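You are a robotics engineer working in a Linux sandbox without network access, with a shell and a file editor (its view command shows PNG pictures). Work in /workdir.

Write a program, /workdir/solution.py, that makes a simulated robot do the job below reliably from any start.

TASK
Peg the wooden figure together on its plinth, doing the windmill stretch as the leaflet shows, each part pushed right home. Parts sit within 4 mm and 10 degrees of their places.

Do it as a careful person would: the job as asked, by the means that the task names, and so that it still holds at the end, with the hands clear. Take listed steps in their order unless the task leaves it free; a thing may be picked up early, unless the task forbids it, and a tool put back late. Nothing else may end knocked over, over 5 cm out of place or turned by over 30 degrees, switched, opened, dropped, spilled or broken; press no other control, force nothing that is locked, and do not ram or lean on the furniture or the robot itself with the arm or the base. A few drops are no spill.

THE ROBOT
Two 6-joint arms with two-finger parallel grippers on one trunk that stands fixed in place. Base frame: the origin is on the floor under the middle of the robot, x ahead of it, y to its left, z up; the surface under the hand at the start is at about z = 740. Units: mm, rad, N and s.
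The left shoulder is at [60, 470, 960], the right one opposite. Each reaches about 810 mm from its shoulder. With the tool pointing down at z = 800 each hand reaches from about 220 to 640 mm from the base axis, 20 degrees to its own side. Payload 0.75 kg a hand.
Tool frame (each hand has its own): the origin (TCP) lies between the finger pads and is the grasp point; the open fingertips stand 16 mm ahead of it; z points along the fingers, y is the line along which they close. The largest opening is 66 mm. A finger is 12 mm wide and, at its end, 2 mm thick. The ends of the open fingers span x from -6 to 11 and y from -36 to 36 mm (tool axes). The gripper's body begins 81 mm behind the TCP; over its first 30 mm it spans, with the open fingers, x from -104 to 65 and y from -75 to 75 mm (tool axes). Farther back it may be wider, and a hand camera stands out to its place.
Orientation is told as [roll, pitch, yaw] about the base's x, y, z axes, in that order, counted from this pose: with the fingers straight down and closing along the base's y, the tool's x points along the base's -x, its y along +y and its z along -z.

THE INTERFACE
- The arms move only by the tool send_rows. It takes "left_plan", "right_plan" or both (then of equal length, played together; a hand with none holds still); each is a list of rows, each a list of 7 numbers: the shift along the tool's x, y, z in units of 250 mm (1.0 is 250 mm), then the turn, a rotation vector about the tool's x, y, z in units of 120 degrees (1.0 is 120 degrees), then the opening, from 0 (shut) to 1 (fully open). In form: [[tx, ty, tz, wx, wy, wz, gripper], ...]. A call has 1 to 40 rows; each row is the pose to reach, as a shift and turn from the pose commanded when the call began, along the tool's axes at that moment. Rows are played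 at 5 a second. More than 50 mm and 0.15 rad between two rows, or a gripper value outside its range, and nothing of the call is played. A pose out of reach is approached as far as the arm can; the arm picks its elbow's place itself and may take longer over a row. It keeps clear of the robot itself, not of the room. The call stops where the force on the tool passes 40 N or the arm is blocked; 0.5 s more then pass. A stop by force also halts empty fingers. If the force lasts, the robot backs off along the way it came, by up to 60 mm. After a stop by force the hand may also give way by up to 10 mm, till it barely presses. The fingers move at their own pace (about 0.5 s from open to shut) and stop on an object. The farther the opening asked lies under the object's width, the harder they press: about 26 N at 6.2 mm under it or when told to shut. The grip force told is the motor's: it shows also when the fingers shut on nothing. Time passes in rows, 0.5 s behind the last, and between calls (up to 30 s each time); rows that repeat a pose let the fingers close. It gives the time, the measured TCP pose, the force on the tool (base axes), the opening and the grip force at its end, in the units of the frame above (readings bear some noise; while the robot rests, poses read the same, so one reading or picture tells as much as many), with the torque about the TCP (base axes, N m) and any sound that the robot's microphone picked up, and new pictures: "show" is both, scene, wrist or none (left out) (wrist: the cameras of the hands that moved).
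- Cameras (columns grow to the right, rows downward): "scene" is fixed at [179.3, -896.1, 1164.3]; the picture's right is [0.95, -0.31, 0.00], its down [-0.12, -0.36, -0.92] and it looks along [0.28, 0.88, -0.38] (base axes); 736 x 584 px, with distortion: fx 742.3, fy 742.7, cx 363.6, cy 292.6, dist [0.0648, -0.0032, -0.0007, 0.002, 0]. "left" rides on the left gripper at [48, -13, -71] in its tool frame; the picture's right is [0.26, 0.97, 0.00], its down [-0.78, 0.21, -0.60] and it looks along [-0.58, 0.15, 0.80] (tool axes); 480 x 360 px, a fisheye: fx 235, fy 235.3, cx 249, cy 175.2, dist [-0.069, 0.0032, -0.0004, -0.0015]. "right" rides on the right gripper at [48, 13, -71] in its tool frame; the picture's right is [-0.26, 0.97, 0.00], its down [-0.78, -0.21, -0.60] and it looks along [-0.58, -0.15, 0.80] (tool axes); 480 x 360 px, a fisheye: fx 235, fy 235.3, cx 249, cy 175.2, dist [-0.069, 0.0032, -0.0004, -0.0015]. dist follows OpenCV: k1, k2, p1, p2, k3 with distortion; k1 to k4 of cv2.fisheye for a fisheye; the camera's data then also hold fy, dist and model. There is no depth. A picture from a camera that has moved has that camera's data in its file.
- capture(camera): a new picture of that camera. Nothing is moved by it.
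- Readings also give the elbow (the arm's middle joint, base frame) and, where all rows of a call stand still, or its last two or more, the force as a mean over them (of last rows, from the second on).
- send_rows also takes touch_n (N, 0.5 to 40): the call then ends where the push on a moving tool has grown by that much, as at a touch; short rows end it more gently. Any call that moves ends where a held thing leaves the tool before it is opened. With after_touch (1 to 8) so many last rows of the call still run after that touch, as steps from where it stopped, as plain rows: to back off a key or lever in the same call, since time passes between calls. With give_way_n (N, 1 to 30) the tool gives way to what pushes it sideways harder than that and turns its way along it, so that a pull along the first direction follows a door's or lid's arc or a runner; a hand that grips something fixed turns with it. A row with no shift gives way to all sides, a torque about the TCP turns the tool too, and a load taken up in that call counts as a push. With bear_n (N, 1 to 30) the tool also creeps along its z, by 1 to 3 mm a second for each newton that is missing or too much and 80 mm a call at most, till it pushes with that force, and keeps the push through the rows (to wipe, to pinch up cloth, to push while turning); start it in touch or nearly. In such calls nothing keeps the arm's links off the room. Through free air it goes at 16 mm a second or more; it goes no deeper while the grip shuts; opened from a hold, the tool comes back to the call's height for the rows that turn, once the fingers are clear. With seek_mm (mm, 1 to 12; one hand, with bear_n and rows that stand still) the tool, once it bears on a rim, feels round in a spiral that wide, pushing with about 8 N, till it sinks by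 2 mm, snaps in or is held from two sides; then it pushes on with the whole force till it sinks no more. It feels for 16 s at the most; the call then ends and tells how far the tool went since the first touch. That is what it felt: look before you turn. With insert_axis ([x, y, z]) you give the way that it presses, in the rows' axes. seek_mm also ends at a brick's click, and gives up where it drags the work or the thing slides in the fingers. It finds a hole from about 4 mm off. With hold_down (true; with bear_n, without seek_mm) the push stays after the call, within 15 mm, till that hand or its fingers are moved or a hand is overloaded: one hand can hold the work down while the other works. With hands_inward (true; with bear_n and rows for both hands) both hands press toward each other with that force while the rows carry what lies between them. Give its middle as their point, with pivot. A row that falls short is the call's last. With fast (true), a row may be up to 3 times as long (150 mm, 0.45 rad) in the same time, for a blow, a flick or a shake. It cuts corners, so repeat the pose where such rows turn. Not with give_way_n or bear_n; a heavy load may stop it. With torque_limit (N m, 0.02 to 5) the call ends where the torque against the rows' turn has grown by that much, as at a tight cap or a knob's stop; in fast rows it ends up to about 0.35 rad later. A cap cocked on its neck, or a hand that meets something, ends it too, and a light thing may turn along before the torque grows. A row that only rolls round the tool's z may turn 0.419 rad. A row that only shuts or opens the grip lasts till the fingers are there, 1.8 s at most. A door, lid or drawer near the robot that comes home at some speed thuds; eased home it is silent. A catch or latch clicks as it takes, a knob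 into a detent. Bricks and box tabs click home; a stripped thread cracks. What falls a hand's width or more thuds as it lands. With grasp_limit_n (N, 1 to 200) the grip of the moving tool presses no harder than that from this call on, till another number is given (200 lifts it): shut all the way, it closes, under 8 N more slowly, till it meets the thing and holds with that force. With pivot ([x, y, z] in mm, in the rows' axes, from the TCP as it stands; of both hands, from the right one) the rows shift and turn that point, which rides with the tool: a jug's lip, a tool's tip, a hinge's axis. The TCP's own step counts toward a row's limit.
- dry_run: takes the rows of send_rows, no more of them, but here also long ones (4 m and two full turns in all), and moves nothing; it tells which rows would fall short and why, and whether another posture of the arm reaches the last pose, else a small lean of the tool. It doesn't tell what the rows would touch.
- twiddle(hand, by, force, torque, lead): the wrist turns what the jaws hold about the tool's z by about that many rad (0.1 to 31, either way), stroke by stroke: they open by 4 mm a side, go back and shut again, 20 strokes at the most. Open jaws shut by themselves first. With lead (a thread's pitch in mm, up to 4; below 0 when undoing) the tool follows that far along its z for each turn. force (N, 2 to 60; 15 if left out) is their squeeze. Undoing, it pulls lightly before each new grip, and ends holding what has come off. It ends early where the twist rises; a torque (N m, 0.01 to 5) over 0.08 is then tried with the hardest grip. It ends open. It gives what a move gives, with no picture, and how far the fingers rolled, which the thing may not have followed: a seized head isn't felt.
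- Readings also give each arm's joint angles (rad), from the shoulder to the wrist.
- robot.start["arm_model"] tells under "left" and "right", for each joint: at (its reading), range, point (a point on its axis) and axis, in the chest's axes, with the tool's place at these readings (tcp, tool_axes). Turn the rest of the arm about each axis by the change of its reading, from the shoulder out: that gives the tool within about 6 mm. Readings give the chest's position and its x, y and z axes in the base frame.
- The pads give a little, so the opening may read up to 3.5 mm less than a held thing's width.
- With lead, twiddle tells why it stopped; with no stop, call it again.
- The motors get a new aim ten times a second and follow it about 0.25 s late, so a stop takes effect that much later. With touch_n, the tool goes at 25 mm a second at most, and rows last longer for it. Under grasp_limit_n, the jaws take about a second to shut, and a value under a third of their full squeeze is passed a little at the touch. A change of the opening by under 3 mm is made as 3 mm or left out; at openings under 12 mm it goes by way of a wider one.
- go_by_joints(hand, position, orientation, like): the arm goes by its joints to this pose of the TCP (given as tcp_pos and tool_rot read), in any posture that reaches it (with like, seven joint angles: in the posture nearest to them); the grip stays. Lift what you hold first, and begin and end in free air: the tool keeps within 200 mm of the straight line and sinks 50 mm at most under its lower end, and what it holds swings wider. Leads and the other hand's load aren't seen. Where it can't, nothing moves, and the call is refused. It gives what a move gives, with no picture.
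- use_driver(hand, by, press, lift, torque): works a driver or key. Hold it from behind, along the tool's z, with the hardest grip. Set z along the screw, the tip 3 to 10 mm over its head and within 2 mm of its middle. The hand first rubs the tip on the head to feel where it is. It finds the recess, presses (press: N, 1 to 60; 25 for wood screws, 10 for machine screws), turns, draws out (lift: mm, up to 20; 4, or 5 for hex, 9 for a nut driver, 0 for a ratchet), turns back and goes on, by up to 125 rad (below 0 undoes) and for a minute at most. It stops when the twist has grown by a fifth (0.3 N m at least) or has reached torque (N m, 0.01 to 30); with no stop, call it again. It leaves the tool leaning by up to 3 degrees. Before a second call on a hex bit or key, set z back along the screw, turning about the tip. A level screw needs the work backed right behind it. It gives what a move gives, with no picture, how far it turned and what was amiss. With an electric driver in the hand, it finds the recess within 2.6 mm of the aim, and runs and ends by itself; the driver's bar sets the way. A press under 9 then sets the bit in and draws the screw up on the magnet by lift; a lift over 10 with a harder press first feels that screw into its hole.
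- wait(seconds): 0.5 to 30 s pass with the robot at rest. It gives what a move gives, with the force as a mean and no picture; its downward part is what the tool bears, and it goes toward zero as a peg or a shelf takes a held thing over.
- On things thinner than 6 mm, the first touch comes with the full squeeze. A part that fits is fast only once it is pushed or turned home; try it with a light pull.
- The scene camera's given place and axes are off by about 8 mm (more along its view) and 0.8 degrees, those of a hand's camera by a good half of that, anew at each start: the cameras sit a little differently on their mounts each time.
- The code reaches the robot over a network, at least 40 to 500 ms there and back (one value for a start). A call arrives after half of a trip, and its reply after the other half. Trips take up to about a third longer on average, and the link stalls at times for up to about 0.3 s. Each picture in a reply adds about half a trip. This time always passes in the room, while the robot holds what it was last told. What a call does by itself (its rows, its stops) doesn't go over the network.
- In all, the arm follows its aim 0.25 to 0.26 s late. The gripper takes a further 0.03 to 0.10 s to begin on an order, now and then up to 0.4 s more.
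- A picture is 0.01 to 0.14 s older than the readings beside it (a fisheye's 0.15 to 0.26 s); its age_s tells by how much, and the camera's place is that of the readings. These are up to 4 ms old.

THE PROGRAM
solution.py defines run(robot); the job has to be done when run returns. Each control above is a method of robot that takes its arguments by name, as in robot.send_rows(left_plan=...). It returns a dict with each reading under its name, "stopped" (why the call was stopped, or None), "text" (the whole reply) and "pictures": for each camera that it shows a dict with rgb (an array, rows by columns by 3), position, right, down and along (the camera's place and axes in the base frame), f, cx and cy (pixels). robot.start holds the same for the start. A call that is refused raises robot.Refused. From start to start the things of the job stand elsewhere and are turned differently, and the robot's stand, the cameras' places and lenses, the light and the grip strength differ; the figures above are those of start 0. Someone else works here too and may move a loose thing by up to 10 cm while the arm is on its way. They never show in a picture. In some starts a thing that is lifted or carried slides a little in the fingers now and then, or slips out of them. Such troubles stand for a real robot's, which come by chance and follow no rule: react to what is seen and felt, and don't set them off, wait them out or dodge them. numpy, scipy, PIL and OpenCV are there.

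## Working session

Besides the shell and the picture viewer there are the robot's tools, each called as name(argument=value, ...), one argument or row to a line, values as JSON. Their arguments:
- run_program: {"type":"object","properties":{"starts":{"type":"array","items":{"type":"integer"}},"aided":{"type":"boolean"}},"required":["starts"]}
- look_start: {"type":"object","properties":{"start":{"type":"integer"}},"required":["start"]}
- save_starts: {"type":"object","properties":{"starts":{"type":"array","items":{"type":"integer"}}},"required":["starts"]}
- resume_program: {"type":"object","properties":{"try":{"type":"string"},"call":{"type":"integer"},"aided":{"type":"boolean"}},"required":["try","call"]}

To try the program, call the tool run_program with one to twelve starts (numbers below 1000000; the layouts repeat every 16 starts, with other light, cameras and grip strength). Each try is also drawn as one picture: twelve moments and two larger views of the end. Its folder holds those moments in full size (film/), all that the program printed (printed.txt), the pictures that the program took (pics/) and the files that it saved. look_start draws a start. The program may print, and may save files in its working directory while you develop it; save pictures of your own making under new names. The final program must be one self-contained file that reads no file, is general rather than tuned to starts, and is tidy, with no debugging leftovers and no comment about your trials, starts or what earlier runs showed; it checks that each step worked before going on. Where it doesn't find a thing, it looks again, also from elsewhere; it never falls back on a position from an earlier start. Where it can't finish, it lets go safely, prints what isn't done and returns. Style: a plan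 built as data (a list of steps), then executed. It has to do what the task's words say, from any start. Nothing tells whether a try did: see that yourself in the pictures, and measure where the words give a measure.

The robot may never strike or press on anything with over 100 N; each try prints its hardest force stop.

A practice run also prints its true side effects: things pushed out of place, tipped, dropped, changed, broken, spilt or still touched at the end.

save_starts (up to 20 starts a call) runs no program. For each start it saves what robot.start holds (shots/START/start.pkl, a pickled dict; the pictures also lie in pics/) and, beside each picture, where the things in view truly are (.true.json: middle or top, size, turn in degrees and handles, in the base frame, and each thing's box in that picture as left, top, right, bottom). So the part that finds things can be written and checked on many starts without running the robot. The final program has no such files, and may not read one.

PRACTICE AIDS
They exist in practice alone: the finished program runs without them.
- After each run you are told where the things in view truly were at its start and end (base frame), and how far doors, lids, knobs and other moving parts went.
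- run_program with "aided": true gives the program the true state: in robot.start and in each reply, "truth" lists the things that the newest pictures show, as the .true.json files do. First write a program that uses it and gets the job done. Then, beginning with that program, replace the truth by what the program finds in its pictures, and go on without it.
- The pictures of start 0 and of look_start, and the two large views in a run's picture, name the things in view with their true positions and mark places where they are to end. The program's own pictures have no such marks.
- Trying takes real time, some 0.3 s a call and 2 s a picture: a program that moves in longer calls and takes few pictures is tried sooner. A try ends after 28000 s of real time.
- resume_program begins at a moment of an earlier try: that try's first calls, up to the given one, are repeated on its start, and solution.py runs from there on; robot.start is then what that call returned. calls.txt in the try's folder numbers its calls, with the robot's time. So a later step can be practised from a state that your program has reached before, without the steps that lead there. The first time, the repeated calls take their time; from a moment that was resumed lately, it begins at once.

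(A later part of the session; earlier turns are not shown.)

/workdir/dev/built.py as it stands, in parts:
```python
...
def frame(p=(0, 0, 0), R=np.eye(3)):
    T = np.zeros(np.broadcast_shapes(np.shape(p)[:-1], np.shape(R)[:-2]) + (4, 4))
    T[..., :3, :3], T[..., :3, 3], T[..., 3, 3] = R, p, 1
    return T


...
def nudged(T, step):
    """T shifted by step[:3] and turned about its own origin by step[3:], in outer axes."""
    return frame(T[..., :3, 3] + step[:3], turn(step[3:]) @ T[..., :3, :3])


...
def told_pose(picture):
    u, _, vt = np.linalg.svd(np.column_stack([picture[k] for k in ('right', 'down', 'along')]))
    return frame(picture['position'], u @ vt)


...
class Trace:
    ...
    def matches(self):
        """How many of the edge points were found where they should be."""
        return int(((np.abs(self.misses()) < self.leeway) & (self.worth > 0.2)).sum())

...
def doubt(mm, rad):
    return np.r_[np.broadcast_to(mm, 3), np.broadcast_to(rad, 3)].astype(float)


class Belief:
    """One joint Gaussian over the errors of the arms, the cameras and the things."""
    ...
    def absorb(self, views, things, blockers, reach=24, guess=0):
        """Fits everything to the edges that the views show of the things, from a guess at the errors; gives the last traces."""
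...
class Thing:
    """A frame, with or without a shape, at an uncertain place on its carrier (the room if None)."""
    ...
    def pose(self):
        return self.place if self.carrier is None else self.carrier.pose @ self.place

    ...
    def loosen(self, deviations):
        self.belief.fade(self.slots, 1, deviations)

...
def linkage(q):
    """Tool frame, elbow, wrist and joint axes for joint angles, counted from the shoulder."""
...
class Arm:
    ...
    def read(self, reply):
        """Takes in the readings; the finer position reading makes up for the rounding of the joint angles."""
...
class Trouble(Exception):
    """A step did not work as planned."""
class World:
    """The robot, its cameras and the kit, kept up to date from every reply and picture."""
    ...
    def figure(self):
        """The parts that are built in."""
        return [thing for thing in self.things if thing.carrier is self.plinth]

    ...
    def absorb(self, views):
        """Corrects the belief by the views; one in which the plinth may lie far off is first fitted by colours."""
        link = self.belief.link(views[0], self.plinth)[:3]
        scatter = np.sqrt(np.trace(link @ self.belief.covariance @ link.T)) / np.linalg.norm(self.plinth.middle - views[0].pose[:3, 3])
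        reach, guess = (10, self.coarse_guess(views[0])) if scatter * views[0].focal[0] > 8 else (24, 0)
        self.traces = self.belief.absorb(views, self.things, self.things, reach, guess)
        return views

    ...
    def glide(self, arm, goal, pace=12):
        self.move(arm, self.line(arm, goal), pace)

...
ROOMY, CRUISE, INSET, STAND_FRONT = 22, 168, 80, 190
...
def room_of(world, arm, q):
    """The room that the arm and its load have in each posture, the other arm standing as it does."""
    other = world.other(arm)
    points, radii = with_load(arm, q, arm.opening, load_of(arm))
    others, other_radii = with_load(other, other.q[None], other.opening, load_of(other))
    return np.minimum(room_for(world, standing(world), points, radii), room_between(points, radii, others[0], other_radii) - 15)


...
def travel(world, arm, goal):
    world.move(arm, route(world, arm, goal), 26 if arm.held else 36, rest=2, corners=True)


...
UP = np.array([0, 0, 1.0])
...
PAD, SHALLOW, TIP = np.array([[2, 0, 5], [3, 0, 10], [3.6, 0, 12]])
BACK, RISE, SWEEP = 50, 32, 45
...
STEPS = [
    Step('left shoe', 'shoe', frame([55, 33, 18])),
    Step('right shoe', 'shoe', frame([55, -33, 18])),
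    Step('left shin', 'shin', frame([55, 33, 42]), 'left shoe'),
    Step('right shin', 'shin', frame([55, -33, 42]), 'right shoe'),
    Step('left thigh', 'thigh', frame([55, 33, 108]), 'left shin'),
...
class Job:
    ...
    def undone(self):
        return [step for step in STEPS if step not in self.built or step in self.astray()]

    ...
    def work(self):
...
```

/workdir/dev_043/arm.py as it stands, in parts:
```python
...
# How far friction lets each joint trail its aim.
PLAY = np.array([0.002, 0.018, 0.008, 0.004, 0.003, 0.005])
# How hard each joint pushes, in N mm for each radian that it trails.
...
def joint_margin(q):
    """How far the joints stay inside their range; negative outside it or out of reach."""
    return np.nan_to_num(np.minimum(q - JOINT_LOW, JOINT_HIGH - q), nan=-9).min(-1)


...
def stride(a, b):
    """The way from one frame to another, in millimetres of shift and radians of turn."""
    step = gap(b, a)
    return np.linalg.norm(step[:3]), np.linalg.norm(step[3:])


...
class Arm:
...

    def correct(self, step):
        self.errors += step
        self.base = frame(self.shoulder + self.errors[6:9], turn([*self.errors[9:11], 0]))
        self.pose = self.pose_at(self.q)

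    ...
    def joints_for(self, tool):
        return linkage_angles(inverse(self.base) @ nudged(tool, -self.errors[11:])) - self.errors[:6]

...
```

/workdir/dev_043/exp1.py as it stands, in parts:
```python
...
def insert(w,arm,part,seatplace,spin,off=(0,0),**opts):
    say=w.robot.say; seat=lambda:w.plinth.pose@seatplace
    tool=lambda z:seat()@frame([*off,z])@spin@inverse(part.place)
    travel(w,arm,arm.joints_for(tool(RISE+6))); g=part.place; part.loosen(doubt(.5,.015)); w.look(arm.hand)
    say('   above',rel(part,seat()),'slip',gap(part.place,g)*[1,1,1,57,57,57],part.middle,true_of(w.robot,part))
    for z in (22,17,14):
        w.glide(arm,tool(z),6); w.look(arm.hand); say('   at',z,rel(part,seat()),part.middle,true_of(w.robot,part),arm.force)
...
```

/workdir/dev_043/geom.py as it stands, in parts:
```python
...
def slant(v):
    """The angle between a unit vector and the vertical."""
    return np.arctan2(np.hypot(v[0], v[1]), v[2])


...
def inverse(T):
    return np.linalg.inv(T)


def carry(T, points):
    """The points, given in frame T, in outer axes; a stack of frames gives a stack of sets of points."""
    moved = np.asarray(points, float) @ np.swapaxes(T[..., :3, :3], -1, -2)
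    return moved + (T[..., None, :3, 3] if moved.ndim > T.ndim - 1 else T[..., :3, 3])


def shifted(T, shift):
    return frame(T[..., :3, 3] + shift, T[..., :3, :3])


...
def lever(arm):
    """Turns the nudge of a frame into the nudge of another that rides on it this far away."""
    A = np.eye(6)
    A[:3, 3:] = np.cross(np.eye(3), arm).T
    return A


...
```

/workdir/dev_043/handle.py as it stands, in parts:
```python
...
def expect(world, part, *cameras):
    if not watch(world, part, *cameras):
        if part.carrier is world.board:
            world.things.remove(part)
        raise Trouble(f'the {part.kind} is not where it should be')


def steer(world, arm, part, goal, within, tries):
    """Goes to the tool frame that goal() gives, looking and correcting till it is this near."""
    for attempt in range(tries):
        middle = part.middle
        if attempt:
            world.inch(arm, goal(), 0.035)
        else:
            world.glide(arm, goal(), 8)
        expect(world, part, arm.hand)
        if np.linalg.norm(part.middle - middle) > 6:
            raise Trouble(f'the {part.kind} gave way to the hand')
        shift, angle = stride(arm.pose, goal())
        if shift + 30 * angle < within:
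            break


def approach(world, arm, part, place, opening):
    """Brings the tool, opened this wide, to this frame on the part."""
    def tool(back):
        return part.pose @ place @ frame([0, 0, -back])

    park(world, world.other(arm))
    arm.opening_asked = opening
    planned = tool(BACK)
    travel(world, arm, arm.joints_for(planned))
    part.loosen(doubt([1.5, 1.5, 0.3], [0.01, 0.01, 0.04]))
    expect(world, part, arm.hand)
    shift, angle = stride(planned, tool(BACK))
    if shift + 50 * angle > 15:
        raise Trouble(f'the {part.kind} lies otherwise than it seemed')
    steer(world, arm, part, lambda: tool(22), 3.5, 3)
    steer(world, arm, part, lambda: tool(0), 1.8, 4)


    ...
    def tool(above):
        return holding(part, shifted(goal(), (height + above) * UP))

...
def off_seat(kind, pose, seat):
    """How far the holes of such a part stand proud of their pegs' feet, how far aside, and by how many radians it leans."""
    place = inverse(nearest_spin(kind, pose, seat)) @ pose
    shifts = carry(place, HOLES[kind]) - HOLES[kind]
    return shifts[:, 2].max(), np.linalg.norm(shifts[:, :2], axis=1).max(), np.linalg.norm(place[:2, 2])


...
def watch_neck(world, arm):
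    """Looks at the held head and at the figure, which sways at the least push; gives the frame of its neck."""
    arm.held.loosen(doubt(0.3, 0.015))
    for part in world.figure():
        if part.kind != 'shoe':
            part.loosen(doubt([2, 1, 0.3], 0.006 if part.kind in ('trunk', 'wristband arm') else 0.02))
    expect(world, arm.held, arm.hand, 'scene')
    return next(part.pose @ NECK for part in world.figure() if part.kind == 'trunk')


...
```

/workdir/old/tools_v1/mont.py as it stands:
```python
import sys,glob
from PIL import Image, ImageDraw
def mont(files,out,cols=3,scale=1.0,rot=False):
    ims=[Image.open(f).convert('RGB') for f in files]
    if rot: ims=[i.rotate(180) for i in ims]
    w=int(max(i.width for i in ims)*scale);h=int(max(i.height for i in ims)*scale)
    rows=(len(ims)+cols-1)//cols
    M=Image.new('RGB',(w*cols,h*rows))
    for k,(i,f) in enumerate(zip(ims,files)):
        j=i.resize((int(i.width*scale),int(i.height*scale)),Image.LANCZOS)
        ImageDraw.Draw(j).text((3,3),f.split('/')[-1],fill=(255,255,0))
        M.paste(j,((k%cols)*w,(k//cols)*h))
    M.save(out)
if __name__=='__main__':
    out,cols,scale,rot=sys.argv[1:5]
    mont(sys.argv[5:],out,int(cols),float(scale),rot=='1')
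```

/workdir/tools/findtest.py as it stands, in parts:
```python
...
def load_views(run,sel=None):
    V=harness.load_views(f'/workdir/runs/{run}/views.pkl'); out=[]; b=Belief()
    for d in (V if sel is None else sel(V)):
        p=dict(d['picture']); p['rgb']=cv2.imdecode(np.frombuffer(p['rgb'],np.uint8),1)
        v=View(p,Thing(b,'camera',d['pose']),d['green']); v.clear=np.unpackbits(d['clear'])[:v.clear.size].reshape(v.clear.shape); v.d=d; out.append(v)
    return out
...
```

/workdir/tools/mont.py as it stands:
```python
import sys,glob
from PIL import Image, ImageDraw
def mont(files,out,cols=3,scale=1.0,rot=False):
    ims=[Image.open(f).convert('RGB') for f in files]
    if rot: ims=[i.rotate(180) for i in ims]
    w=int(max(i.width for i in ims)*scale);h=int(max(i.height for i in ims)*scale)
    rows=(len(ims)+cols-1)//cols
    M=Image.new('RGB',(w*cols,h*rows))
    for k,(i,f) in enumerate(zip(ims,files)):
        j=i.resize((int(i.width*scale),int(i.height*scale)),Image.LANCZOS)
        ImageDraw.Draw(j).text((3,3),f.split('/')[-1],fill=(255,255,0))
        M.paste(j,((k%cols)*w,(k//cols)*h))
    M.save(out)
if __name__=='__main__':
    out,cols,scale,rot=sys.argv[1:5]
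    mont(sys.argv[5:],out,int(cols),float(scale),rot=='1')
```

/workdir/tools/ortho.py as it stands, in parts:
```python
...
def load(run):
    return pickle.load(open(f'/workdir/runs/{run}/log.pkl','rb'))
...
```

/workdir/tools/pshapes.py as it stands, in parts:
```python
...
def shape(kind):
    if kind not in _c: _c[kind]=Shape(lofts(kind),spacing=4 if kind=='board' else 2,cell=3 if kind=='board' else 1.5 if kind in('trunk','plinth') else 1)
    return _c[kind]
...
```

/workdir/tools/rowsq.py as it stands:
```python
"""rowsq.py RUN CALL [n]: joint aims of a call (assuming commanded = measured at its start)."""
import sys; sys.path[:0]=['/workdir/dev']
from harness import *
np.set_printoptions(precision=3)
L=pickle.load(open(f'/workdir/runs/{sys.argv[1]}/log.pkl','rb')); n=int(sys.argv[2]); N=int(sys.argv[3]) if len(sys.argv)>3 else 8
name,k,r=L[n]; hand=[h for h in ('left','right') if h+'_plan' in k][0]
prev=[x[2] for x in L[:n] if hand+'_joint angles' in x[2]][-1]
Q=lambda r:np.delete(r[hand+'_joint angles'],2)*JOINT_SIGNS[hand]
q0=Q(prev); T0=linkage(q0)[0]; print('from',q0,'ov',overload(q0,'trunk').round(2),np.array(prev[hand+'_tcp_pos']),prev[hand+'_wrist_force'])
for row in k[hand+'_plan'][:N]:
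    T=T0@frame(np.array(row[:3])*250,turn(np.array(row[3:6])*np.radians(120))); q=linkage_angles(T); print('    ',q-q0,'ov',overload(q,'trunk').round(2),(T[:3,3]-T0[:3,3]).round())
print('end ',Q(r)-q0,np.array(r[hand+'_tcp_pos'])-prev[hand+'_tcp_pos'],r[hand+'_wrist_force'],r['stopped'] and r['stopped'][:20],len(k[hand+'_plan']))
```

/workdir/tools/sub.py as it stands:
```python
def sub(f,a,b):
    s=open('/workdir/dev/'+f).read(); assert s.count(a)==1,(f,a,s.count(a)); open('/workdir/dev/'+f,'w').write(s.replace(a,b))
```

```bash
cd /workdir; grep -n "def lever" -A6 dev/geom.py; grep -n "def nudged" -A6 dev/geom.py; cat > tools/headtest.py <<'E'
import sys,re; sys.path[:0]=['/workdir/dev','/workdir/tools']
from findtest import *
run=sys.argv[1]; sw=float(sys.argv[2])
notes=open(f'/workdir/runs/{run}/notes.txt').read()
necks=[int(n) for n in re.findall(r'\[(\d+)\]\s+neck',notes)]
views=load_views(run,lambda V:[d for d in V if d['call'] in necks[:30] and d['camera']!='scene'])
L=pickle.load(open(f'/workdir/runs/{run}/log.pkl','rb'))
b=Belief(); head=None
for v in views:
    n=v.d['call']; P=[p for k,p in v.d['things'] if k=='head'][0]
    pic=v.d['picture']; hand=v.d['camera']
    r=[x[2] for x in L[:n+1] if hand+'_joint angles' in x[2]][-1]; q=np.delete(r[hand+'_joint angles'],2)*JOINT_SIGNS[hand]
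    mount=inverse(shifted(linkage(q)[0],np.array([60,470*(1 if hand=='left' else -1),960])))@told_pose(pic)
    class C:
        def jacobian(s): return np.zeros((6,len(b.covariance)))
    if head is None: c=C(); c.pose=v.pose@inverse(mount); head=Thing(b,'head',inverse(c.pose)@P,doubt(.3,.01),c); v0=None
    c.pose=v.pose@inverse(mount)
    v.camera=Thing(b,'camera',v.pose)
    head.loosen(doubt(.2,.005))
    step=sw*lever(head.place[:3,3]-PAD)[:,4]; b.covariance[head.slots,head.slots]+=np.outer(step,step)
    others=[Thing(b,k,p) for k,p in v.d['things'] if k!='head']
    t=b.absorb([v],[head],[head]+others)[0]
    line=[l for l in notes.split('\n') if l.startswith('[%d]'%n) and 'look' in l][0]
    print(n,'was %.1f now %.1f'%(np.degrees(slant(P[:3,2])),np.degrees(slant(head.pose[:3,2]))),re.findall(r'tilt\d+',line),'%d/%d'%(t.matches(),len(t.points)),line.split()[2],head.middle-carry(P,head.shape.centre))
E
python3 tools/headtest.py 044_start140 0.05;python3 tools/headtest.py 044_start137 0.05; python3 tools/headtest.py 044_start134 0.05
```

```text
82:def lever(arm):
83-    """Turns the nudge of a frame into the nudge of another that rides on it this far away."""
84-    A = np.eye(6)
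85-    A[:3, 3:] = np.cross(np.eye(3), arm).T
86-    return A
87-
88-
72:def nudged(T, step):
73-    """T shifted by step[:3] and turned about its own origin by step[3:], in outer axes."""
74-    return frame(T[..., :3, 3] + step[:3], turn(step[3:]) @ T[..., :3, :3])
75-
76-
77-def gap(T, S):
78-    """The step that nudges S into T."""
691 was 79.7 now 79.7 ['tilt80'] 56/66 56/66 [ 0. -0. -0.]
694 was 80.0 now 80.8 ['tilt80'] 53/66 57/65 [-0.  -0.3  0.6]
697 was 79.8 now 80.4 ['tilt80'] 53/66 55/65 [-0.   0.   0.2]
700 was 80.1 now 80.1 ['tilt80'] 58/66 57/65 [-0.3 -0.1  0.2]
703 was 79.6 now 78.9 ['tilt80'] 58/66 56/65 [-0.1 -0.1 -0.4]
706 was 80.3 now 80.7 ['tilt80'] 55/65 54/64 [-0.1 -0.2  0.4]
709 was 80.1 now 80.4 ['tilt80'] 60/66 53/64 [ 0.1  0.2 -0. ]
712 was 79.9 now 80.0 ['tilt80'] 54/65 54/65 [ 0.  -0.   0.1]
715 was 79.9 now 81.9 ['tilt80'] 42/67 53/65 [ 0.6 -0.1  0.5]
718 was 79.9 now 80.6 ['tilt80'] 54/64 56/66 [ 0.3  0.  -0.2]
721 was 80.1 now 80.6 ['tilt80'] 57/64 55/64 [ 0.2  0.3 -0.2]
724 was 80.1 now 81.7 ['tilt85'] 38/64 39/64 [ 0.  -0.3 -0.4]
727 was 79.5 now 83.0 ['tilt85'] 28/53 38/65 [-0.8 -1.2  0.1]
730 was 80.2 now 84.5 ['tilt86'] 41/54 40/65 [-0.5 -1.1 -1. ]
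733 was 80.2 now 85.9 ['tilt87'] 43/56 38/63 [-0.7 -0.9 -0.9]
736 was 79.4 now 85.7 ['tilt86'] 51/60 40/64 [-0.1 -1.  -1.6]
739 was 80.1 now 86.8 ['tilt86'] 50/60 38/64 [-0.1 -1.1 -0.8]
742 was 80.8 now 86.9 ['tilt87'] 48/59 37/64 [-0.2 -0.9 -1.1]
745 was 79.2 now 86.3 ['tilt85'] 37/60 38/65 [ 0.1 -0.3 -1.3]
748 was 80.3 now 86.0 ['tilt86'] 47/56 38/65 [-0.2 -1.1 -1.6]
751 was 80.3 now 87.4 ['tilt88'] 49/58 39/63 [-0.3 -1.1 -1.4]
754 was 79.5 now 86.2 ['tilt86'] 50/59 37/64 [-0.2 -1.  -1.2]
757 was 80.5 now 88.4 ['tilt87'] 44/62 36/63 [ 0.2 -0.6 -1.3]
760 was 79.8 now 87.3 ['tilt87'] 51/60 34/62 [ 0.1 -1.1 -1.6]
763 was 79.7 now 84.7 ['tilt85'] 40/54 39/64 [-0.5 -0.9 -1.6]
766 was 80.6 now 88.1 ['tilt88'] 51/59 36/63 [-0.3 -1.2 -1.2]
769 was 79.2 now 85.6 ['tilt86'] 42/57 39/64 [-0.4 -0.8 -2. ]
772 was 80.2 now 86.4 ['tilt87'] 51/61 40/64 [-0.2 -1.  -1.6]
775 was 80.3 now 89.5 ['tilt89'] 48/61 40/65 [-0.1 -1.4 -1.1]
778 was 79.2 now 83.6 ['tilt84'] 47/57 40/68 [-0.3 -0.8 -1.6]
729 was 79.9 now 79.8 ['tilt80'] 55/62 55/62 [-0. -0.  0.]
732 was 79.9 now 80.5 ['tilt80'] 47/58 51/62 [ 0.2 -0.2  0. ]
735 was 79.6 now 79.6 ['tilt80'] 50/62 51/62 [ 0.  -0.1 -0. ]
738 was 79.7 now 79.6 ['tilt80'] 50/62 52/62 [ 0.1 -0.1 -0.2]
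740 was 79.7 now 79.1 ['tilt80'] 49/61 53/62 [ 0.  -0.2 -0.4]
743 was 79.8 now 80.0 ['tilt80'] 52/62 50/62 [ 0.1 -0.1 -0. ]
746 was 79.7 now 80.0 ['tilt80'] 53/63 51/62 [ 0.2 -0.1 -0.1]
749 was 80.4 now 82.1 ['tilt83'] 38/46 48/57 [-0.  -0.2  0.3]
752 was 79.6 now 83.4 ['tilt84'] 38/50 31/56 [-0.2  0.3 -0.3]
755 was 80.4 now 83.7 ['tilt84'] 41/50 33/54 [0.2 0.  0.8]
758 was 80.0 now 82.0 ['tilt83'] 31/48 33/48 [ 0.2 -0.6  0.4]
761 was 79.9 now 81.4 ['tilt82'] 37/49 34/48 [ 0.1 -0.2  0.6]
764 was 79.8 now 81.2 ['tilt82'] 37/49 33/48 [-0.  -0.2  0.8]
752 was 80.4 now 80.5 ['tilt81'] 54/66 56/68 [ 0. -0.  0.]
755 was 79.2 now 79.3 ['tilt79'] 53/66 54/67 [ 0.1 -0.1  0. ]
758 was 80.5 now 80.4 ['tilt81'] 58/67 58/66 [ 0.2 -0.  -0.2]
761 was 79.7 now 79.7 ['tilt80'] 56/67 54/65 [ 0.   0.1 -0. ]
764 was 80.2 now 81.0 ['tilt80'] 56/64 55/65 [-0.2  0.   0.5]
767 was 80.1 now 80.0 ['tilt80'] 45/68 56/65 [ 0.2 -0.6  0.4]
770 was 79.8 now 80.1 ['tilt80'] 51/63 52/65 [-0.   0.   0.3]
773 was 79.9 now 80.0 ['tilt80'] 53/62 57/66 [-0.1 -0.2 -0. ]
776 was 80.4 now 80.4 ['tilt80'] 55/63 59/66 [-0.2  0.2  0. ]
779 was 79.3 now 79.0 ['tilt79'] 58/67 57/64 [ 0.2 -0.  -0.2]
782 was 80.1 now 80.1 ['tilt80'] 57/66 57/65 [-0.2  0.2 -0. ]
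785 was 79.6 now 82.2 ['tilt83'] 51/58 41/66 [-0.   0.5 -0.6]
788 was 81.5 now 82.4 ['tilt84'] 15/60 45/61 [ 0.9 -0.9 -0.2]
791 was 80.2 now 77.5 ['tilt82'] 42/65 52/61 [ 0.4 -0.8  1.5]
794 was 80.1 now 76.7 ['tilt81'] 41/66 51/60 [ 0.2 -1.1  1.5]
797 was 79.8 now 80.3 ['tilt81'] 51/58 55/60 [ 0.1 -0.6  0.4]
```

```bash
cd /workdir; awk -v a=218 -v b=282 '{n=substr($1,2)+0} n>=a&&n<=b' runs/044_start131/notes.txt | grep -v inch | cut -c1-170; ls runs/044_start140/ck*
```

```text
[218]    look 43/48 13/16 shin mid[ 565.9 -152.6  829.2] rel[-0.6  0.   0.   1.2  0.5 -1.5] grip[ 1.7  0.7 -1.4 -0.7 -1.3  0.4] true [ 565 -158  830] yaw24 tilt1 foot791 
[218]    PUSH True
[218]  - let go
[220]    plinth [ 0.5 -0.9  0.2  0.  -0.  -0.1] true [ 510 -125  763] yaw0 tilt0 foot749
[222]    look 49/63 31/35 shin mid[ 566.4 -152.5  829.4] rel[-0.4  0.5  0.3  0.1 -0.1 -0. ] true [ 565 -159  829] yaw24 tilt0 foot791 
[223]    look    
[223] == take thigh right tilt 45  at (3, 0, 45) t=387 -> seat
[225]    look 0/73 thigh mid[ 688.2 -265.8  789. ] tilt0.0 true [ 606 -287  768] yaw171 tilt84 foot737 
[225]    REFIT 0.06
[225] TROUBLE the thigh is not where it should be
[227]    look    
[227]    find thigh 0.98 1 views [ 528.1 -473.7  765.2] tilt 106 true [ 606 -287  768] yaw171 tilt84 foot737
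[227]    find thigh 1.00 1 views [ 523.5 -474.4  766.6] tilt 110 true [ 606 -287  768] yaw171 tilt84 foot737
[229]    look    
[229]    find thigh 0.73 2 views [ 604.9 -287.5  767.8] tilt 81 true [ 606 -287  768] yaw171 tilt84 foot737
[231]    look    
[231]    find thigh 1.38 3 views [ 608.4 -280.1  767.9] tilt 84 true [ 606 -287  768] yaw171 tilt84 foot737
[231] == take thigh right tilt 60 flip at (3, 0, 46) t=412 -> seat
[233]    look 58/69 thigh mid[ 608.  -280.4  768.7] tilt83.7 true [ 606 -287  768] yaw171 tilt84 foot737 
[235]    look 71/79 thigh mid[ 608.  -280.6  768.6] tilt83.8 true [ 606 -287  768] yaw171 tilt84 foot737 
[237]    look 50/60 thigh mid[ 608.  -280.6  768.6] tilt83.7 true [ 606 -287  768] yaw171 tilt84 foot737 
[239]    look 53/61 thigh mid[ 608.  -280.7  768.6] tilt83.7 true [ 606 -287  768] yaw171 tilt84 foot737 
[242]    look 48/51 thigh mid[ 608.  -280.6  768.6] grip[ 0.8 -0.3  0.3  0.4  0.8  0.3] true [ 606 -287  768] yaw168 tilt83 foot738 
[242]    holds 38.2 grip [33.3, 32.7]
[247]    look 69/69 thigh mid[ 606.5 -280.8  796.8] grip[ 0.8 -0.2  0.4  0.6  0.8  0.1] true [ 605 -287  796] yaw167 tilt83 foot765 
[247]  - bring
[250]    look 65/76 18/20 thigh mid[565.3 -86.5 940.7] rel[ 0.4 -0.2 43.5 -1.   0.1 -9.3] grip[ 0.7 -0.2  0.5  1.   0.8 -0.1] true [565 -92 940] yaw3 tilt1 foot899 
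[253]    look 69/77 23/23 thigh mid[567.1 -86.4 917.3] rel[ 1.   0.1 20.1  0.9  0.   1. ] grip[ 0.7 -0.2  0.6  1.3  0.8 -0.3] true [567 -92 917] yaw3 tilt1 foot876 
[258]    look 72/78 28/28 thigh mid[566.2 -86.5 911.9] rel[ 0.2 -0.2 14.7  0.7  0.2  1. ] grip[ 0.6 -0.2  0.6  1.5  0.8 -0.4] true [566 -92 912] yaw2 tilt1 foot871 
[260]    LOWER [6] -> 8.1 [-0.1  1. ] F [0.6 0.  0.6] thigh mid[565.5 -85.1 905.3] rel[-0.3  0.9  8.1  0.1  0.3  0.1] grip[ 0.6 -0.2  0.6  1.5  0.8 -0.4]
[263]    LOWER (3, 0, -1.5) -> 0.6 [0.4 1.6] F [ 1.8 -0.6  2.3] thigh mid[565.5 -84.7 897.8] rel[ 0.1  1.6  0.6 -0.6 -0.2 -1. ] grip[ 0.6 -0.2  0.6  1.5  0.8 -0.4]
[266]    look 70/75 20/22 thigh mid[565.7 -85.6 897.7] rel[ 0.3  0.5  0.5 -0.3  0.2 -1. ] grip[ 0.4 -0.6 -0.2  2.1  0.4 -0.2] true [565 -92 897] yaw2 tilt0 foot857 
[266]    PUSH True
[266]  - let go
[268]    plinth [ 0.6 -0.8  0.2  0.  -0.  -0.1] true [ 510 -125  763] yaw0 tilt0 foot749
[270]    look 68/77 45/49 thigh mid[565.6 -86.1 897.4] rel[-0.  -0.   0.1  0.2  0.2  0. ] true [565 -92 897] yaw2 tilt0 foot857 
[271]    look    
[271] == take thigh left tilt 0  at (0, 0, 44) t=470 -> [383.9  60.4 748.5]
[274]    look 64/67 thigh mid[478.2 146.6 789.3] tilt0.2 true [481 140 789] yaw-81 tilt0 foot749 
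[276]    look 0/66 thigh mid[478.1 146.5 789.3] tilt0.2 true [479 130 792] yaw-81 tilt14 foot746 
[276]    REFIT 0.61
[276]    look 57/68 thigh mid[477.8 135.2 789.6] tilt13.5 true [479 130 792] yaw-81 tilt14 foot746 
[276] TROUBLE the thigh gave way to the hand
[279]    look 2/67 6/62 thigh mid[477.9 135.1 789.5] tilt13.5 true [481 141 789] yaw-77 tilt0 foot749 
[281]    look    BAD thigh:5/62
[281]    find thigh 1.34 1 views [478.6 147.  789.1] tilt 0 true [481 141 789] yaw-77 tilt0 foot749
[281] == take thigh left tilt 15  at (1, 0, 44) t=499 -> [383.   60.3 748.7]
runs/044_start140/ck_024.pkl
runs/044_start140/ck_057.pkl
runs/044_start140/ck_095.pkl
runs/044_start140/ck_126.pkl
runs/044_start140/ck_171.pkl
runs/044_start140/ck_211.pkl
runs/044_start140/ck_248.pkl
runs/044_start140/ck_290.pkl
runs/044_start140/ck_342.pkl
runs/044_start140/ck_374.pkl
runs/044_start140/ck_418.pkl
runs/044_start140/ck_437.pkl
runs/044_start140/ck_477.pkl
runs/044_start140/ck_530.pkl
runs/044_start140/ck_575.pkl
runs/044_start140/ck_621.pkl
runs/044_start140/ck_669.pkl
runs/044_start140/ck_962.pkl
```

```bash
cd /workdir; python3 tools/rowsq.py 044_start131 275 2>&1 | tail -12; awk -v a=271 -v b=279 '{n=substr($1,2)+0} n>=a&&n<=b' runs/044_start131/notes.txt | cut -c1-170; python3 tools/mont.py view/m.png 2 0.8 0 runs/044_start131/ov/274_0.jpg runs/044_start131/ov/276_0.jpg
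```

```text
from [-0.665  0.773  1.124  0.016  1.232  0.042] ov 0.0 [485.3 139.3 836.9] [0.9, -0.7, 1.4]
     [-0.003 -0.     0.013 -0.011 -0.022 -0.   ] ov 0.0 [-2. -3. -4.]
     [-0.007 -0.037  0.026 -0.014 -0.043  0.   ] ov 0.0 [ 0. -8. 13.]
     [-0.01  -0.037  0.038 -0.017 -0.065  0.   ] ov 0.0 [ -1. -11.  10.]
     [-0.014 -0.037  0.05  -0.021 -0.086  0.   ] ov 0.0 [ -2. -13.   6.]
     [-0.014 -0.037  0.05  -0.021 -0.086  0.   ] ov 0.0 [ -2. -13.   6.]
end  [-0.019 -0.014  0.042 -0.03  -0.085  0.005] [ -3.8 -15.5  -3.4] [2.1, -3.7, 6.0] None 5
[271]    look    
[271] == take thigh left tilt 0  at (0, 0, 44) t=470 -> [383.9  60.4 748.5]
[274]    look 64/67 thigh mid[478.2 146.6 789.3] tilt0.2 true [481 140 789] yaw-81 tilt0 foot749 
[276]    look 0/66 thigh mid[478.1 146.5 789.3] tilt0.2 true [479 130 792] yaw-81 tilt14 foot746 
[276]    REFIT 0.61
[276]    look 57/68 thigh mid[477.8 135.2 789.6] tilt13.5 true [479 130 792] yaw-81 tilt14 foot746 
[276] TROUBLE the thigh gave way to the hand
[279]    look 2/67 6/62 thigh mid[477.9 135.1 789.5] tilt13.5 true [481 141 789] yaw-77 tilt0 foot749 
```

View /workdir/view/m.png

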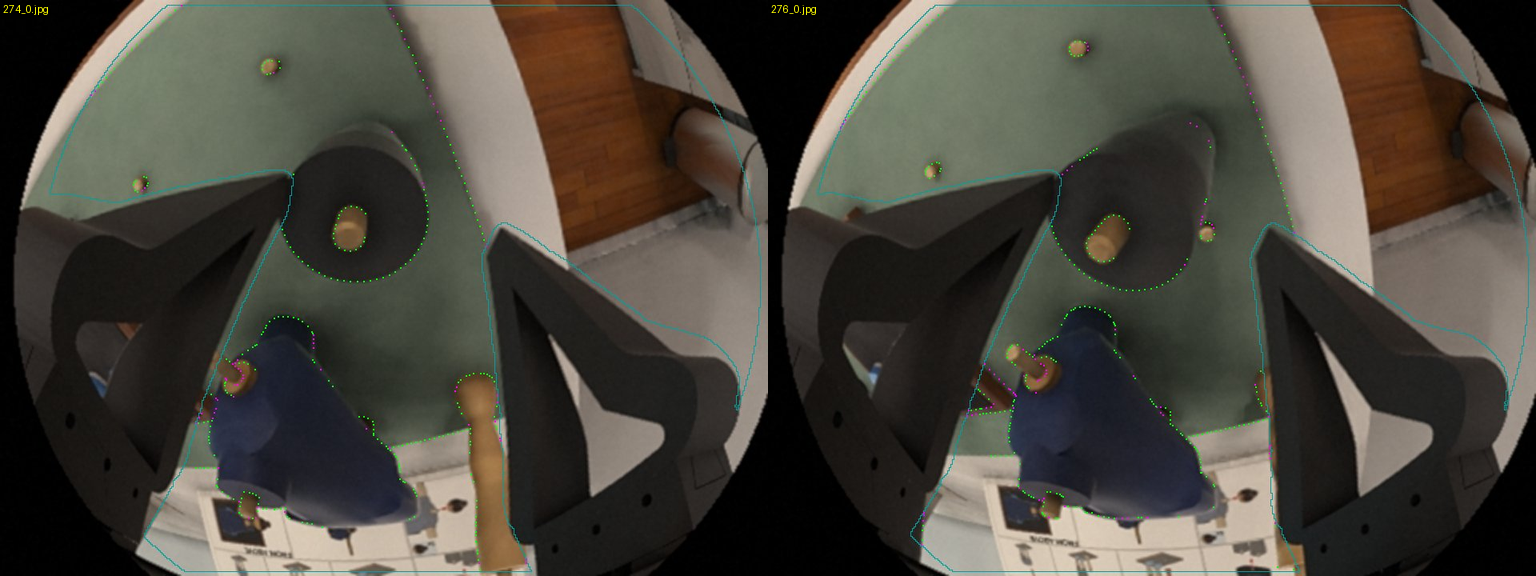

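```bash
cd /workdir; cat > /tmp/e.py <<'E'
import sys; sys.path.insert(0,'/workdir/tools')
from sub import sub
sub('arm.py','PLAY = np.array([0.002, 0.018, 0.008, 0.004, 0.003, 0.005])','PLAY = np.array([0.002, 0.018, 0.007, 0.0025, 0.003, 0.003])')
sub('belief.py','''    def correct(self, step):
        self.place = nudged(self.place, step)
''','''    def loosen_about(self, point, angles):
        """Allows for turns of about these sizes round a point of the carrier."""
        steps = lever(self.place[:3, 3] - point)[:, 3:] * angles
        self.belief.covariance[self.slots, self.slots] += steps @ steps.T

    def correct(self, step):
        self.place = nudged(self.place, step)
''')
sub('handle.py','''    arm.held.loosen(doubt(0.3, 0.015))
    for part in world.figure():''','''    arm.held.loosen(doubt(0.25, 0.005))
    arm.held.loosen_about(PAD, (0.01, 0.04, 0.01))
    for part in world.figure():''')
sub('handle.py','''    for attempt in range(tries):
        middle = part.middle
        if attempt:
            world.inch(arm, goal(), 0.035)
        else:
            world.glide(arm, goal(), 8)
        expect(world, part, arm.hand)
        if np.linalg.norm(part.middle - middle) > 6:
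            raise Trouble(f'the {part.kind} gave way to the hand')
        shift, angle = stride(arm.pose, goal())
        if shift + 30 * angle < within:
            break
''','''    for attempt in range(tries):
        middle, (shift, angle) = part.middle, stride(arm.pose, goal())
        if shift + 30 * angle < within:
            break
        if attempt:
            world.inch(arm, goal(), 0.035)
        else:
            world.glide(arm, goal(), 8)
        expect(world, part, arm.hand)
        if np.linalg.norm(part.middle - middle) > 6:
            raise Trouble(f'the {part.kind} gave way to the hand')


def stand_off(world, arm, tool):
    """The nearest posture with ample room, or else the roomiest, with the tool drawn straight back from this frame."""
    postures = arm.joints_for(shifted(tool, -np.arange(0, 50, 10)[:, None] * tool[:3, 2]))
    postures = postures[joint_margin(postures) >= min(0, joint_margin(postures[0]))]
    return postures[np.argmax(np.minimum(room_of(world, arm, postures), ROOMY))]
''')
sub('handle.py','''    travel(world, arm, arm.joints_for(planned))
''','''    travel(world, arm, stand_off(world, arm, planned))
''')
sub('handle.py','''    steer(world, arm, part, lambda: tool(22), 3.5, 3)
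    steer(world, arm, part, lambda: tool(0), 1.8, 4)
''','''    for back, within, tries in ((BACK, 7, 2), (22, 3.5, 3), (0, 1.8, 4)):
        steer(world, arm, part, lambda: tool(back), within, tries)
''')
E
cat tools/sub.py; python3 /tmp/e.py; python3 tools/build.py
echo /workdir/runs/044_start140/ck_669.pkl > dev/resume.txt
cat > dev/hook.py <<'E'
old=World.inch; n=[0]
def inch(w,arm,goal,*a):
    if arm.held is not None and a==(0.06,40) and not n[0]:
        seat=w.plinth.pose@STEPS[-1].place
        if off_seat('head',arm.held.pose,seat)[0]<12:
            n[0]=1; tap.say('INJECT DIP'); goal=shifted(goal,-3.5*UP)
    return old(w,arm,goal,*a)
World.inch=inch
B.survey=lambda w:0; job.work(); print([s.name for s in job.undone()])
E
```

```text
def sub(f,a,b):
    s=open('/workdir/dev/'+f).read(); assert s.count(a)==1,(f,a,s.count(a)); open('/workdir/dev/'+f,'w').write(s.replace(a,b))
2516 lines
```

resume_program(
  try="044_start140",
  call=669,
  aided=true,
)

```text
start 140: the program ran to its end; ended at 1277 s after 75 calls; force stops 0; side effects: none; picture: runs/045_start140/film.png
truly, at the start (base frame, mm): toy shoe middle [591.0, -65.0, 766.0], turned -169.0 degrees; toy shoe middle [545.0, -356.0, 766.0], turned 174.0 degrees; figure shin middle [533.0, 223.0, 787.0], turned -161.0 degrees; figure shin middle [438.0, -209.0, 787.0], turned 12.0 degrees; figure thigh middle [646.0, 133.0, 789.0], turned 77.0 degrees; figure thigh middle [320.0, -151.0, 789.0], turned -17.0 degrees; hip block middle [600.0, -220.0, 771.0], turned -90.0 degrees; pegged arm middle [600.0, 190.0, 821.0], turned -90.0 degrees; figure trunk middle [488.0, 67.0, 789.0], turned 85.0 degrees; wristband arm middle [610.0, -330.0, 813.0], turned -90.0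 degrees; figure head middle [319.0, -65.0, 780.0], turned -14.0 degrees; weighted plinth middle [460.0, -75.0, 763.0], turned -90.0 degrees; figure kit board middle [485.0, -75.0, 778.0], turned -90.0 degrees
truly, at the end (base frame, mm): toy shoe middle [501.0, -108.0, 784.0], turned -89.0 degrees; toy shoe middle [502.0, -42.0, 784.0], turned -90.0 degrees; figure shin middle [515.0, -108.0, 829.0], turned 176.0 degrees; figure shin middle [516.0, -42.0, 829.0], turned 77.0 degrees; figure thigh middle [515.0, -108.0, 897.0], turned 89.0 degrees; figure thigh middle [516.0, -41.0, 897.0], turned -171.0 degrees; hip block middle [515.0, -74.0, 949.0], turned 89.0 degrees; pegged arm middle [415.0, -75.0, 839.0], turned -136.0 degrees; figure trunk middle [454.0, -75.0, 959.0], turned -90.0 degrees; wristband arm middle [416.0, -75.0, 1071.0], turned 13.0 degrees; figure head middle [358.0, -75.0, 962.0], turned -87.0 degrees; massage knob middle [341.0, -570.0, 753.0], turned 90.0 degrees; kneading disc middle [370.0, -475.0, 751.0], turned -90.0 degrees; massage knob middle [341.0, -630.0, 753.0], turned 90.0 degrees; kneading disc middle [488.0, -475.0, 751.0], turned -90.0 degrees; massage knob middle [341.0, -690.0, 753.0], turned 90.0 degrees
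[]
```

```bash
cd /workdir; cat runs/045_start140/notes.txt | sed -E 's/head mid\[[^]]*\]//; s/true \[[^]]*\]//; s/rel\[[^]]*\]//; s/BAD.*//' | grep -v REFIT | cut -c1-130
```

```text
[670]    look    
[670] == take head left tilt 30  at (2, 0, 23) t=0 -> seat
[673]    look 74/78  tilt0.2  yaw76 tilt0 foot749 
[675]    look 74/81  tilt0.2  yaw76 tilt0 foot749 
[677]    look 68/80  tilt0.2  yaw76 tilt0 foot749 
[679]    look 77/85  tilt0.2  yaw76 tilt0 foot749 
[682]    look 56/66  grip[ 0.9  0.4 -1.2 -1.1  0.7  0.6]  yaw77 tilt2 foot749 
[682]    holds 41.1 grip [31.4, 32.1]
[683]    inch [-0.6  2.5 -3.3  1.   0.4 -0.2] dq [  1.   -0.1  -5.2  21.1  20.8 -20. ] ov0.0
[684]    inch [ 0.3 -0.8  1.2  1.   1.2 -0.6] dq [  3.6  -1.3 -30.9   7.2  42.7 -14. ] ov0.0
[685]    inch [ 0.8 -0.9 -0.4  1.2  1.7 -1.2] dq [  4.   -0.1 -14.3   1.8  26.    2. ] ov0.0
[686]    inch [-1.   1.9 -4.8  0.4  0.5  0. ] dq [ -7.  -53.6  50.1  13.9 -31.9 -24. ] ov0.0
[687]    look 57/65  grip[ 0.6  0.8 -1.  -1.5  0.4  0.8]  yaw77 tilt1 foot777 
[687]  - bring
[690]    look 55/65 8/11   grip[ 0.4  0.7 -1.  -1.5  0.2  1.1]  yaw4 tilt81 foot942 
[693]    look 52/64 4/8   grip[ 0.5  0.7 -1.  -1.5  0.2  1.2]  yaw4 tilt80 foot935 
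[693]    neck [ 1.2  0.1 27.2 -0.3  0.1] sway [-0.  -0.2 -0.4]
[694]    inch [-0.1  1.1 -1.2 -0.1  0.3 -0.4] dq [ 12.6  -0.    6.4  -8.  -19.6  10. ] ov0.0
[696]    look 56/65 5/7   grip[ 0.4  0.7 -1.  -1.4  0.2  1.3]  yaw4 tilt80 foot931 
[696]    neck [-1.6  1.1 22.1  0.1  0.5] sway [ 0.1 -0.3 -0.4]
[697]    inch [ 1.   0.1  1.8 -0.6 -0.  -0.2] dq [ 0.9 -0.6 -4.7  8.1 -1.4 -9. ] ov0.0
[699]    look 54/66 2/6   grip[ 0.4  0.7 -1.  -1.4  0.2  1.3]  yaw4 tilt80 foot935 
[699]    neck [ 2.1 -0.4 21.5 -0.2  0.5] sway [ 0.3  0.  -0.4]
[700]    inch [-0.4  0.5 -0.5  0.  -0.1 -0.5] dq [-2.   0.5  6.7  2.1 -0.5  4. ] ov0.0
[702]    look 59/67 5/9   grip[ 0.4  0.7 -1.  -1.3  0.2  1.4]  yaw4 tilt80 foot932 
[702]    neck [-0.6  0.6 22.1 -0.3  0.8] sway [ 0.1 -0.3 -0.5]
[703]    inch [-1.  -0.9  0.8 -0.5  0.4 -0.5] dq [-0.2 -0.3 -6.6 -9.1 -2.7 -2. ] ov0.0
[705]    look 57/67 2/6   grip[ 0.4  0.7 -1.  -1.3  0.2  1.5]  yaw4 tilt80 foot933 
[705]    neck [ 0.5 -1.3 23.2  0.1  0.9] sway [ 0.2 -0.2 -0.5]
[706]    inch [ 0.1  1.5 -1.3 -0.1 -0.3 -0.2] dq [ -0.3  -0.   12.4  17.9   2.3 -14. ] ov0.0
[708]    look 55/65 5/8   grip[ 0.5  0.7 -1.  -1.3  0.3  1.5]  yaw4 tilt80 foot931 
[708]    neck [-1.2  1.8 21.7 -0.6  0.6] sway [ 0.3 -0.4 -0.5]
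[709]    inch [-0.2 -1.1  2.6 -0.3  0.1 -0.7] dq [  2.   -0.3 -17.9 -21.   -1.8  26. ] ov0.0
[711]    look 56/65 3/6   grip[ 0.4  0.7 -1.  -1.3  0.2  1.5]  yaw4 tilt80 foot935 
[711]    neck [ 2.4 -1.7 22.6 -0.   1.2] sway [ 0.2 -0.2 -0.5]
[712]    inch [ 0.6  0.9 -1.5 -0.2  0.2 -0.4] dq [  1.4   0.3  14.1   8.9  -4.2 -17. ] ov0.0
[714]    look 58/66 2/4   grip[ 0.4  0.7 -1.  -1.3  0.2  1.6]  yaw4 tilt80 foot931 
[714]    neck [-1.5  0.8 21.2 -0.   1. ] sway [ 0.2 -0.3 -0.6]
[715]    inch [-0.2  1.5 -0.1 -0.2 -0.1 -0.7] dq [ 7.  -0.7  2.7  7.4 -8.6  3. ] ov0.0
[717]    look 54/65 3/5   grip[ 0.5  0.7 -1.  -1.3  0.3  1.6]  yaw3 tilt80 foot932 
[717]    neck [-0.1  1.2 17.5 -0.5  1.2] sway [ 0.4 -0.4 -0.5]
[718]    inch [-1.2  0.4  0.5 -0.7  0.6 -0.9] dq [  9.5  -1.   -4.  -18.2 -15.6  11. ] ov0.0
[720]    look 53/62 4/7   grip[ 1.5  0.8 -1.7 -1.3  3.6  1.9]  yaw4 tilt83 foot932 
[720]    neck [ 0.9  0.8 14.9 -2.6  0.1] sway [ 0.4 -0.4 -0.5]
[721]    inch [ 0.4 -0.3  1.   0.1 -0.2 -0.1] dq [ 18.5  -0.4 -20.4 -61.  -12.2  61. ] ov0.0
[723]    look 50/58 2/5   grip[ 1.6  0.8 -1.8 -1.3  3.7  2. ]  yaw4 tilt80 foot932 
[723]    neck [ 0.9  0.  11.  -0.6  0.6] sway [ 0.6 -0.7 -0.5]
[723] INJECT DIP
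[724]    inch [-1.  -1.2  2.2 -0.6 -0.2 -0.5] dq [  7.6   0.   11.3   5.  -26.7 -11. ] ov0.0
[726]    look 33/55 2/6   grip[ 1.7  0.9 -2.  -1.6  4.1  2.3]  yaw4 tilt86 foot931 
[726]    neck [-1.3 -0.8  7.7 -1.   1.3] sway [ 0.6 -0.9 -0.4]
[727]    inch [-0.6 -0.7 -0.  -0.6 -0.1 -0.9] dq [ 10.8  -1.1  -6.1 -21.6  -8.6  23. ] ov0.0
[729]    look 55/61 2/4   grip[ 3.7  1.  -3.6 -1.5 10.4  2.7]  yaw4 tilt86 foot932 
[729]    neck [ 1.1  0.6  7.5 -5.7 -1.6] sway [ 3.6 -0.8 -0.2]
[730]    inch [ 0.9  1.1 -0.6  1.2  0.2  1.1] dq [  36.8   -3.   -46.1 -168.2    7.9  148. ] ov0.0
[732]    look 48/58 0/2   grip[ 3.8  1.1 -3.7 -1.6 10.8  3. ]  yaw5 tilt80 foot930 
[732]    neck [ 0.5  1.3  0.3 -0.5 -0.9] sway [ 0.8  0.1 -0.4]
[732]  - let go
[734]    plinth [ 0.5  0.2  0.3 -0.  -0.  -0.1]  yaw0 tilt0 foot749
[736]    look 74/81 12/15    yaw3 tilt82 foot930 
[737]    look    
[737] INSPECT
[740]    look    
[742]    look    
[744]    look    
[744] PEAK MB 252 CPU 20
```

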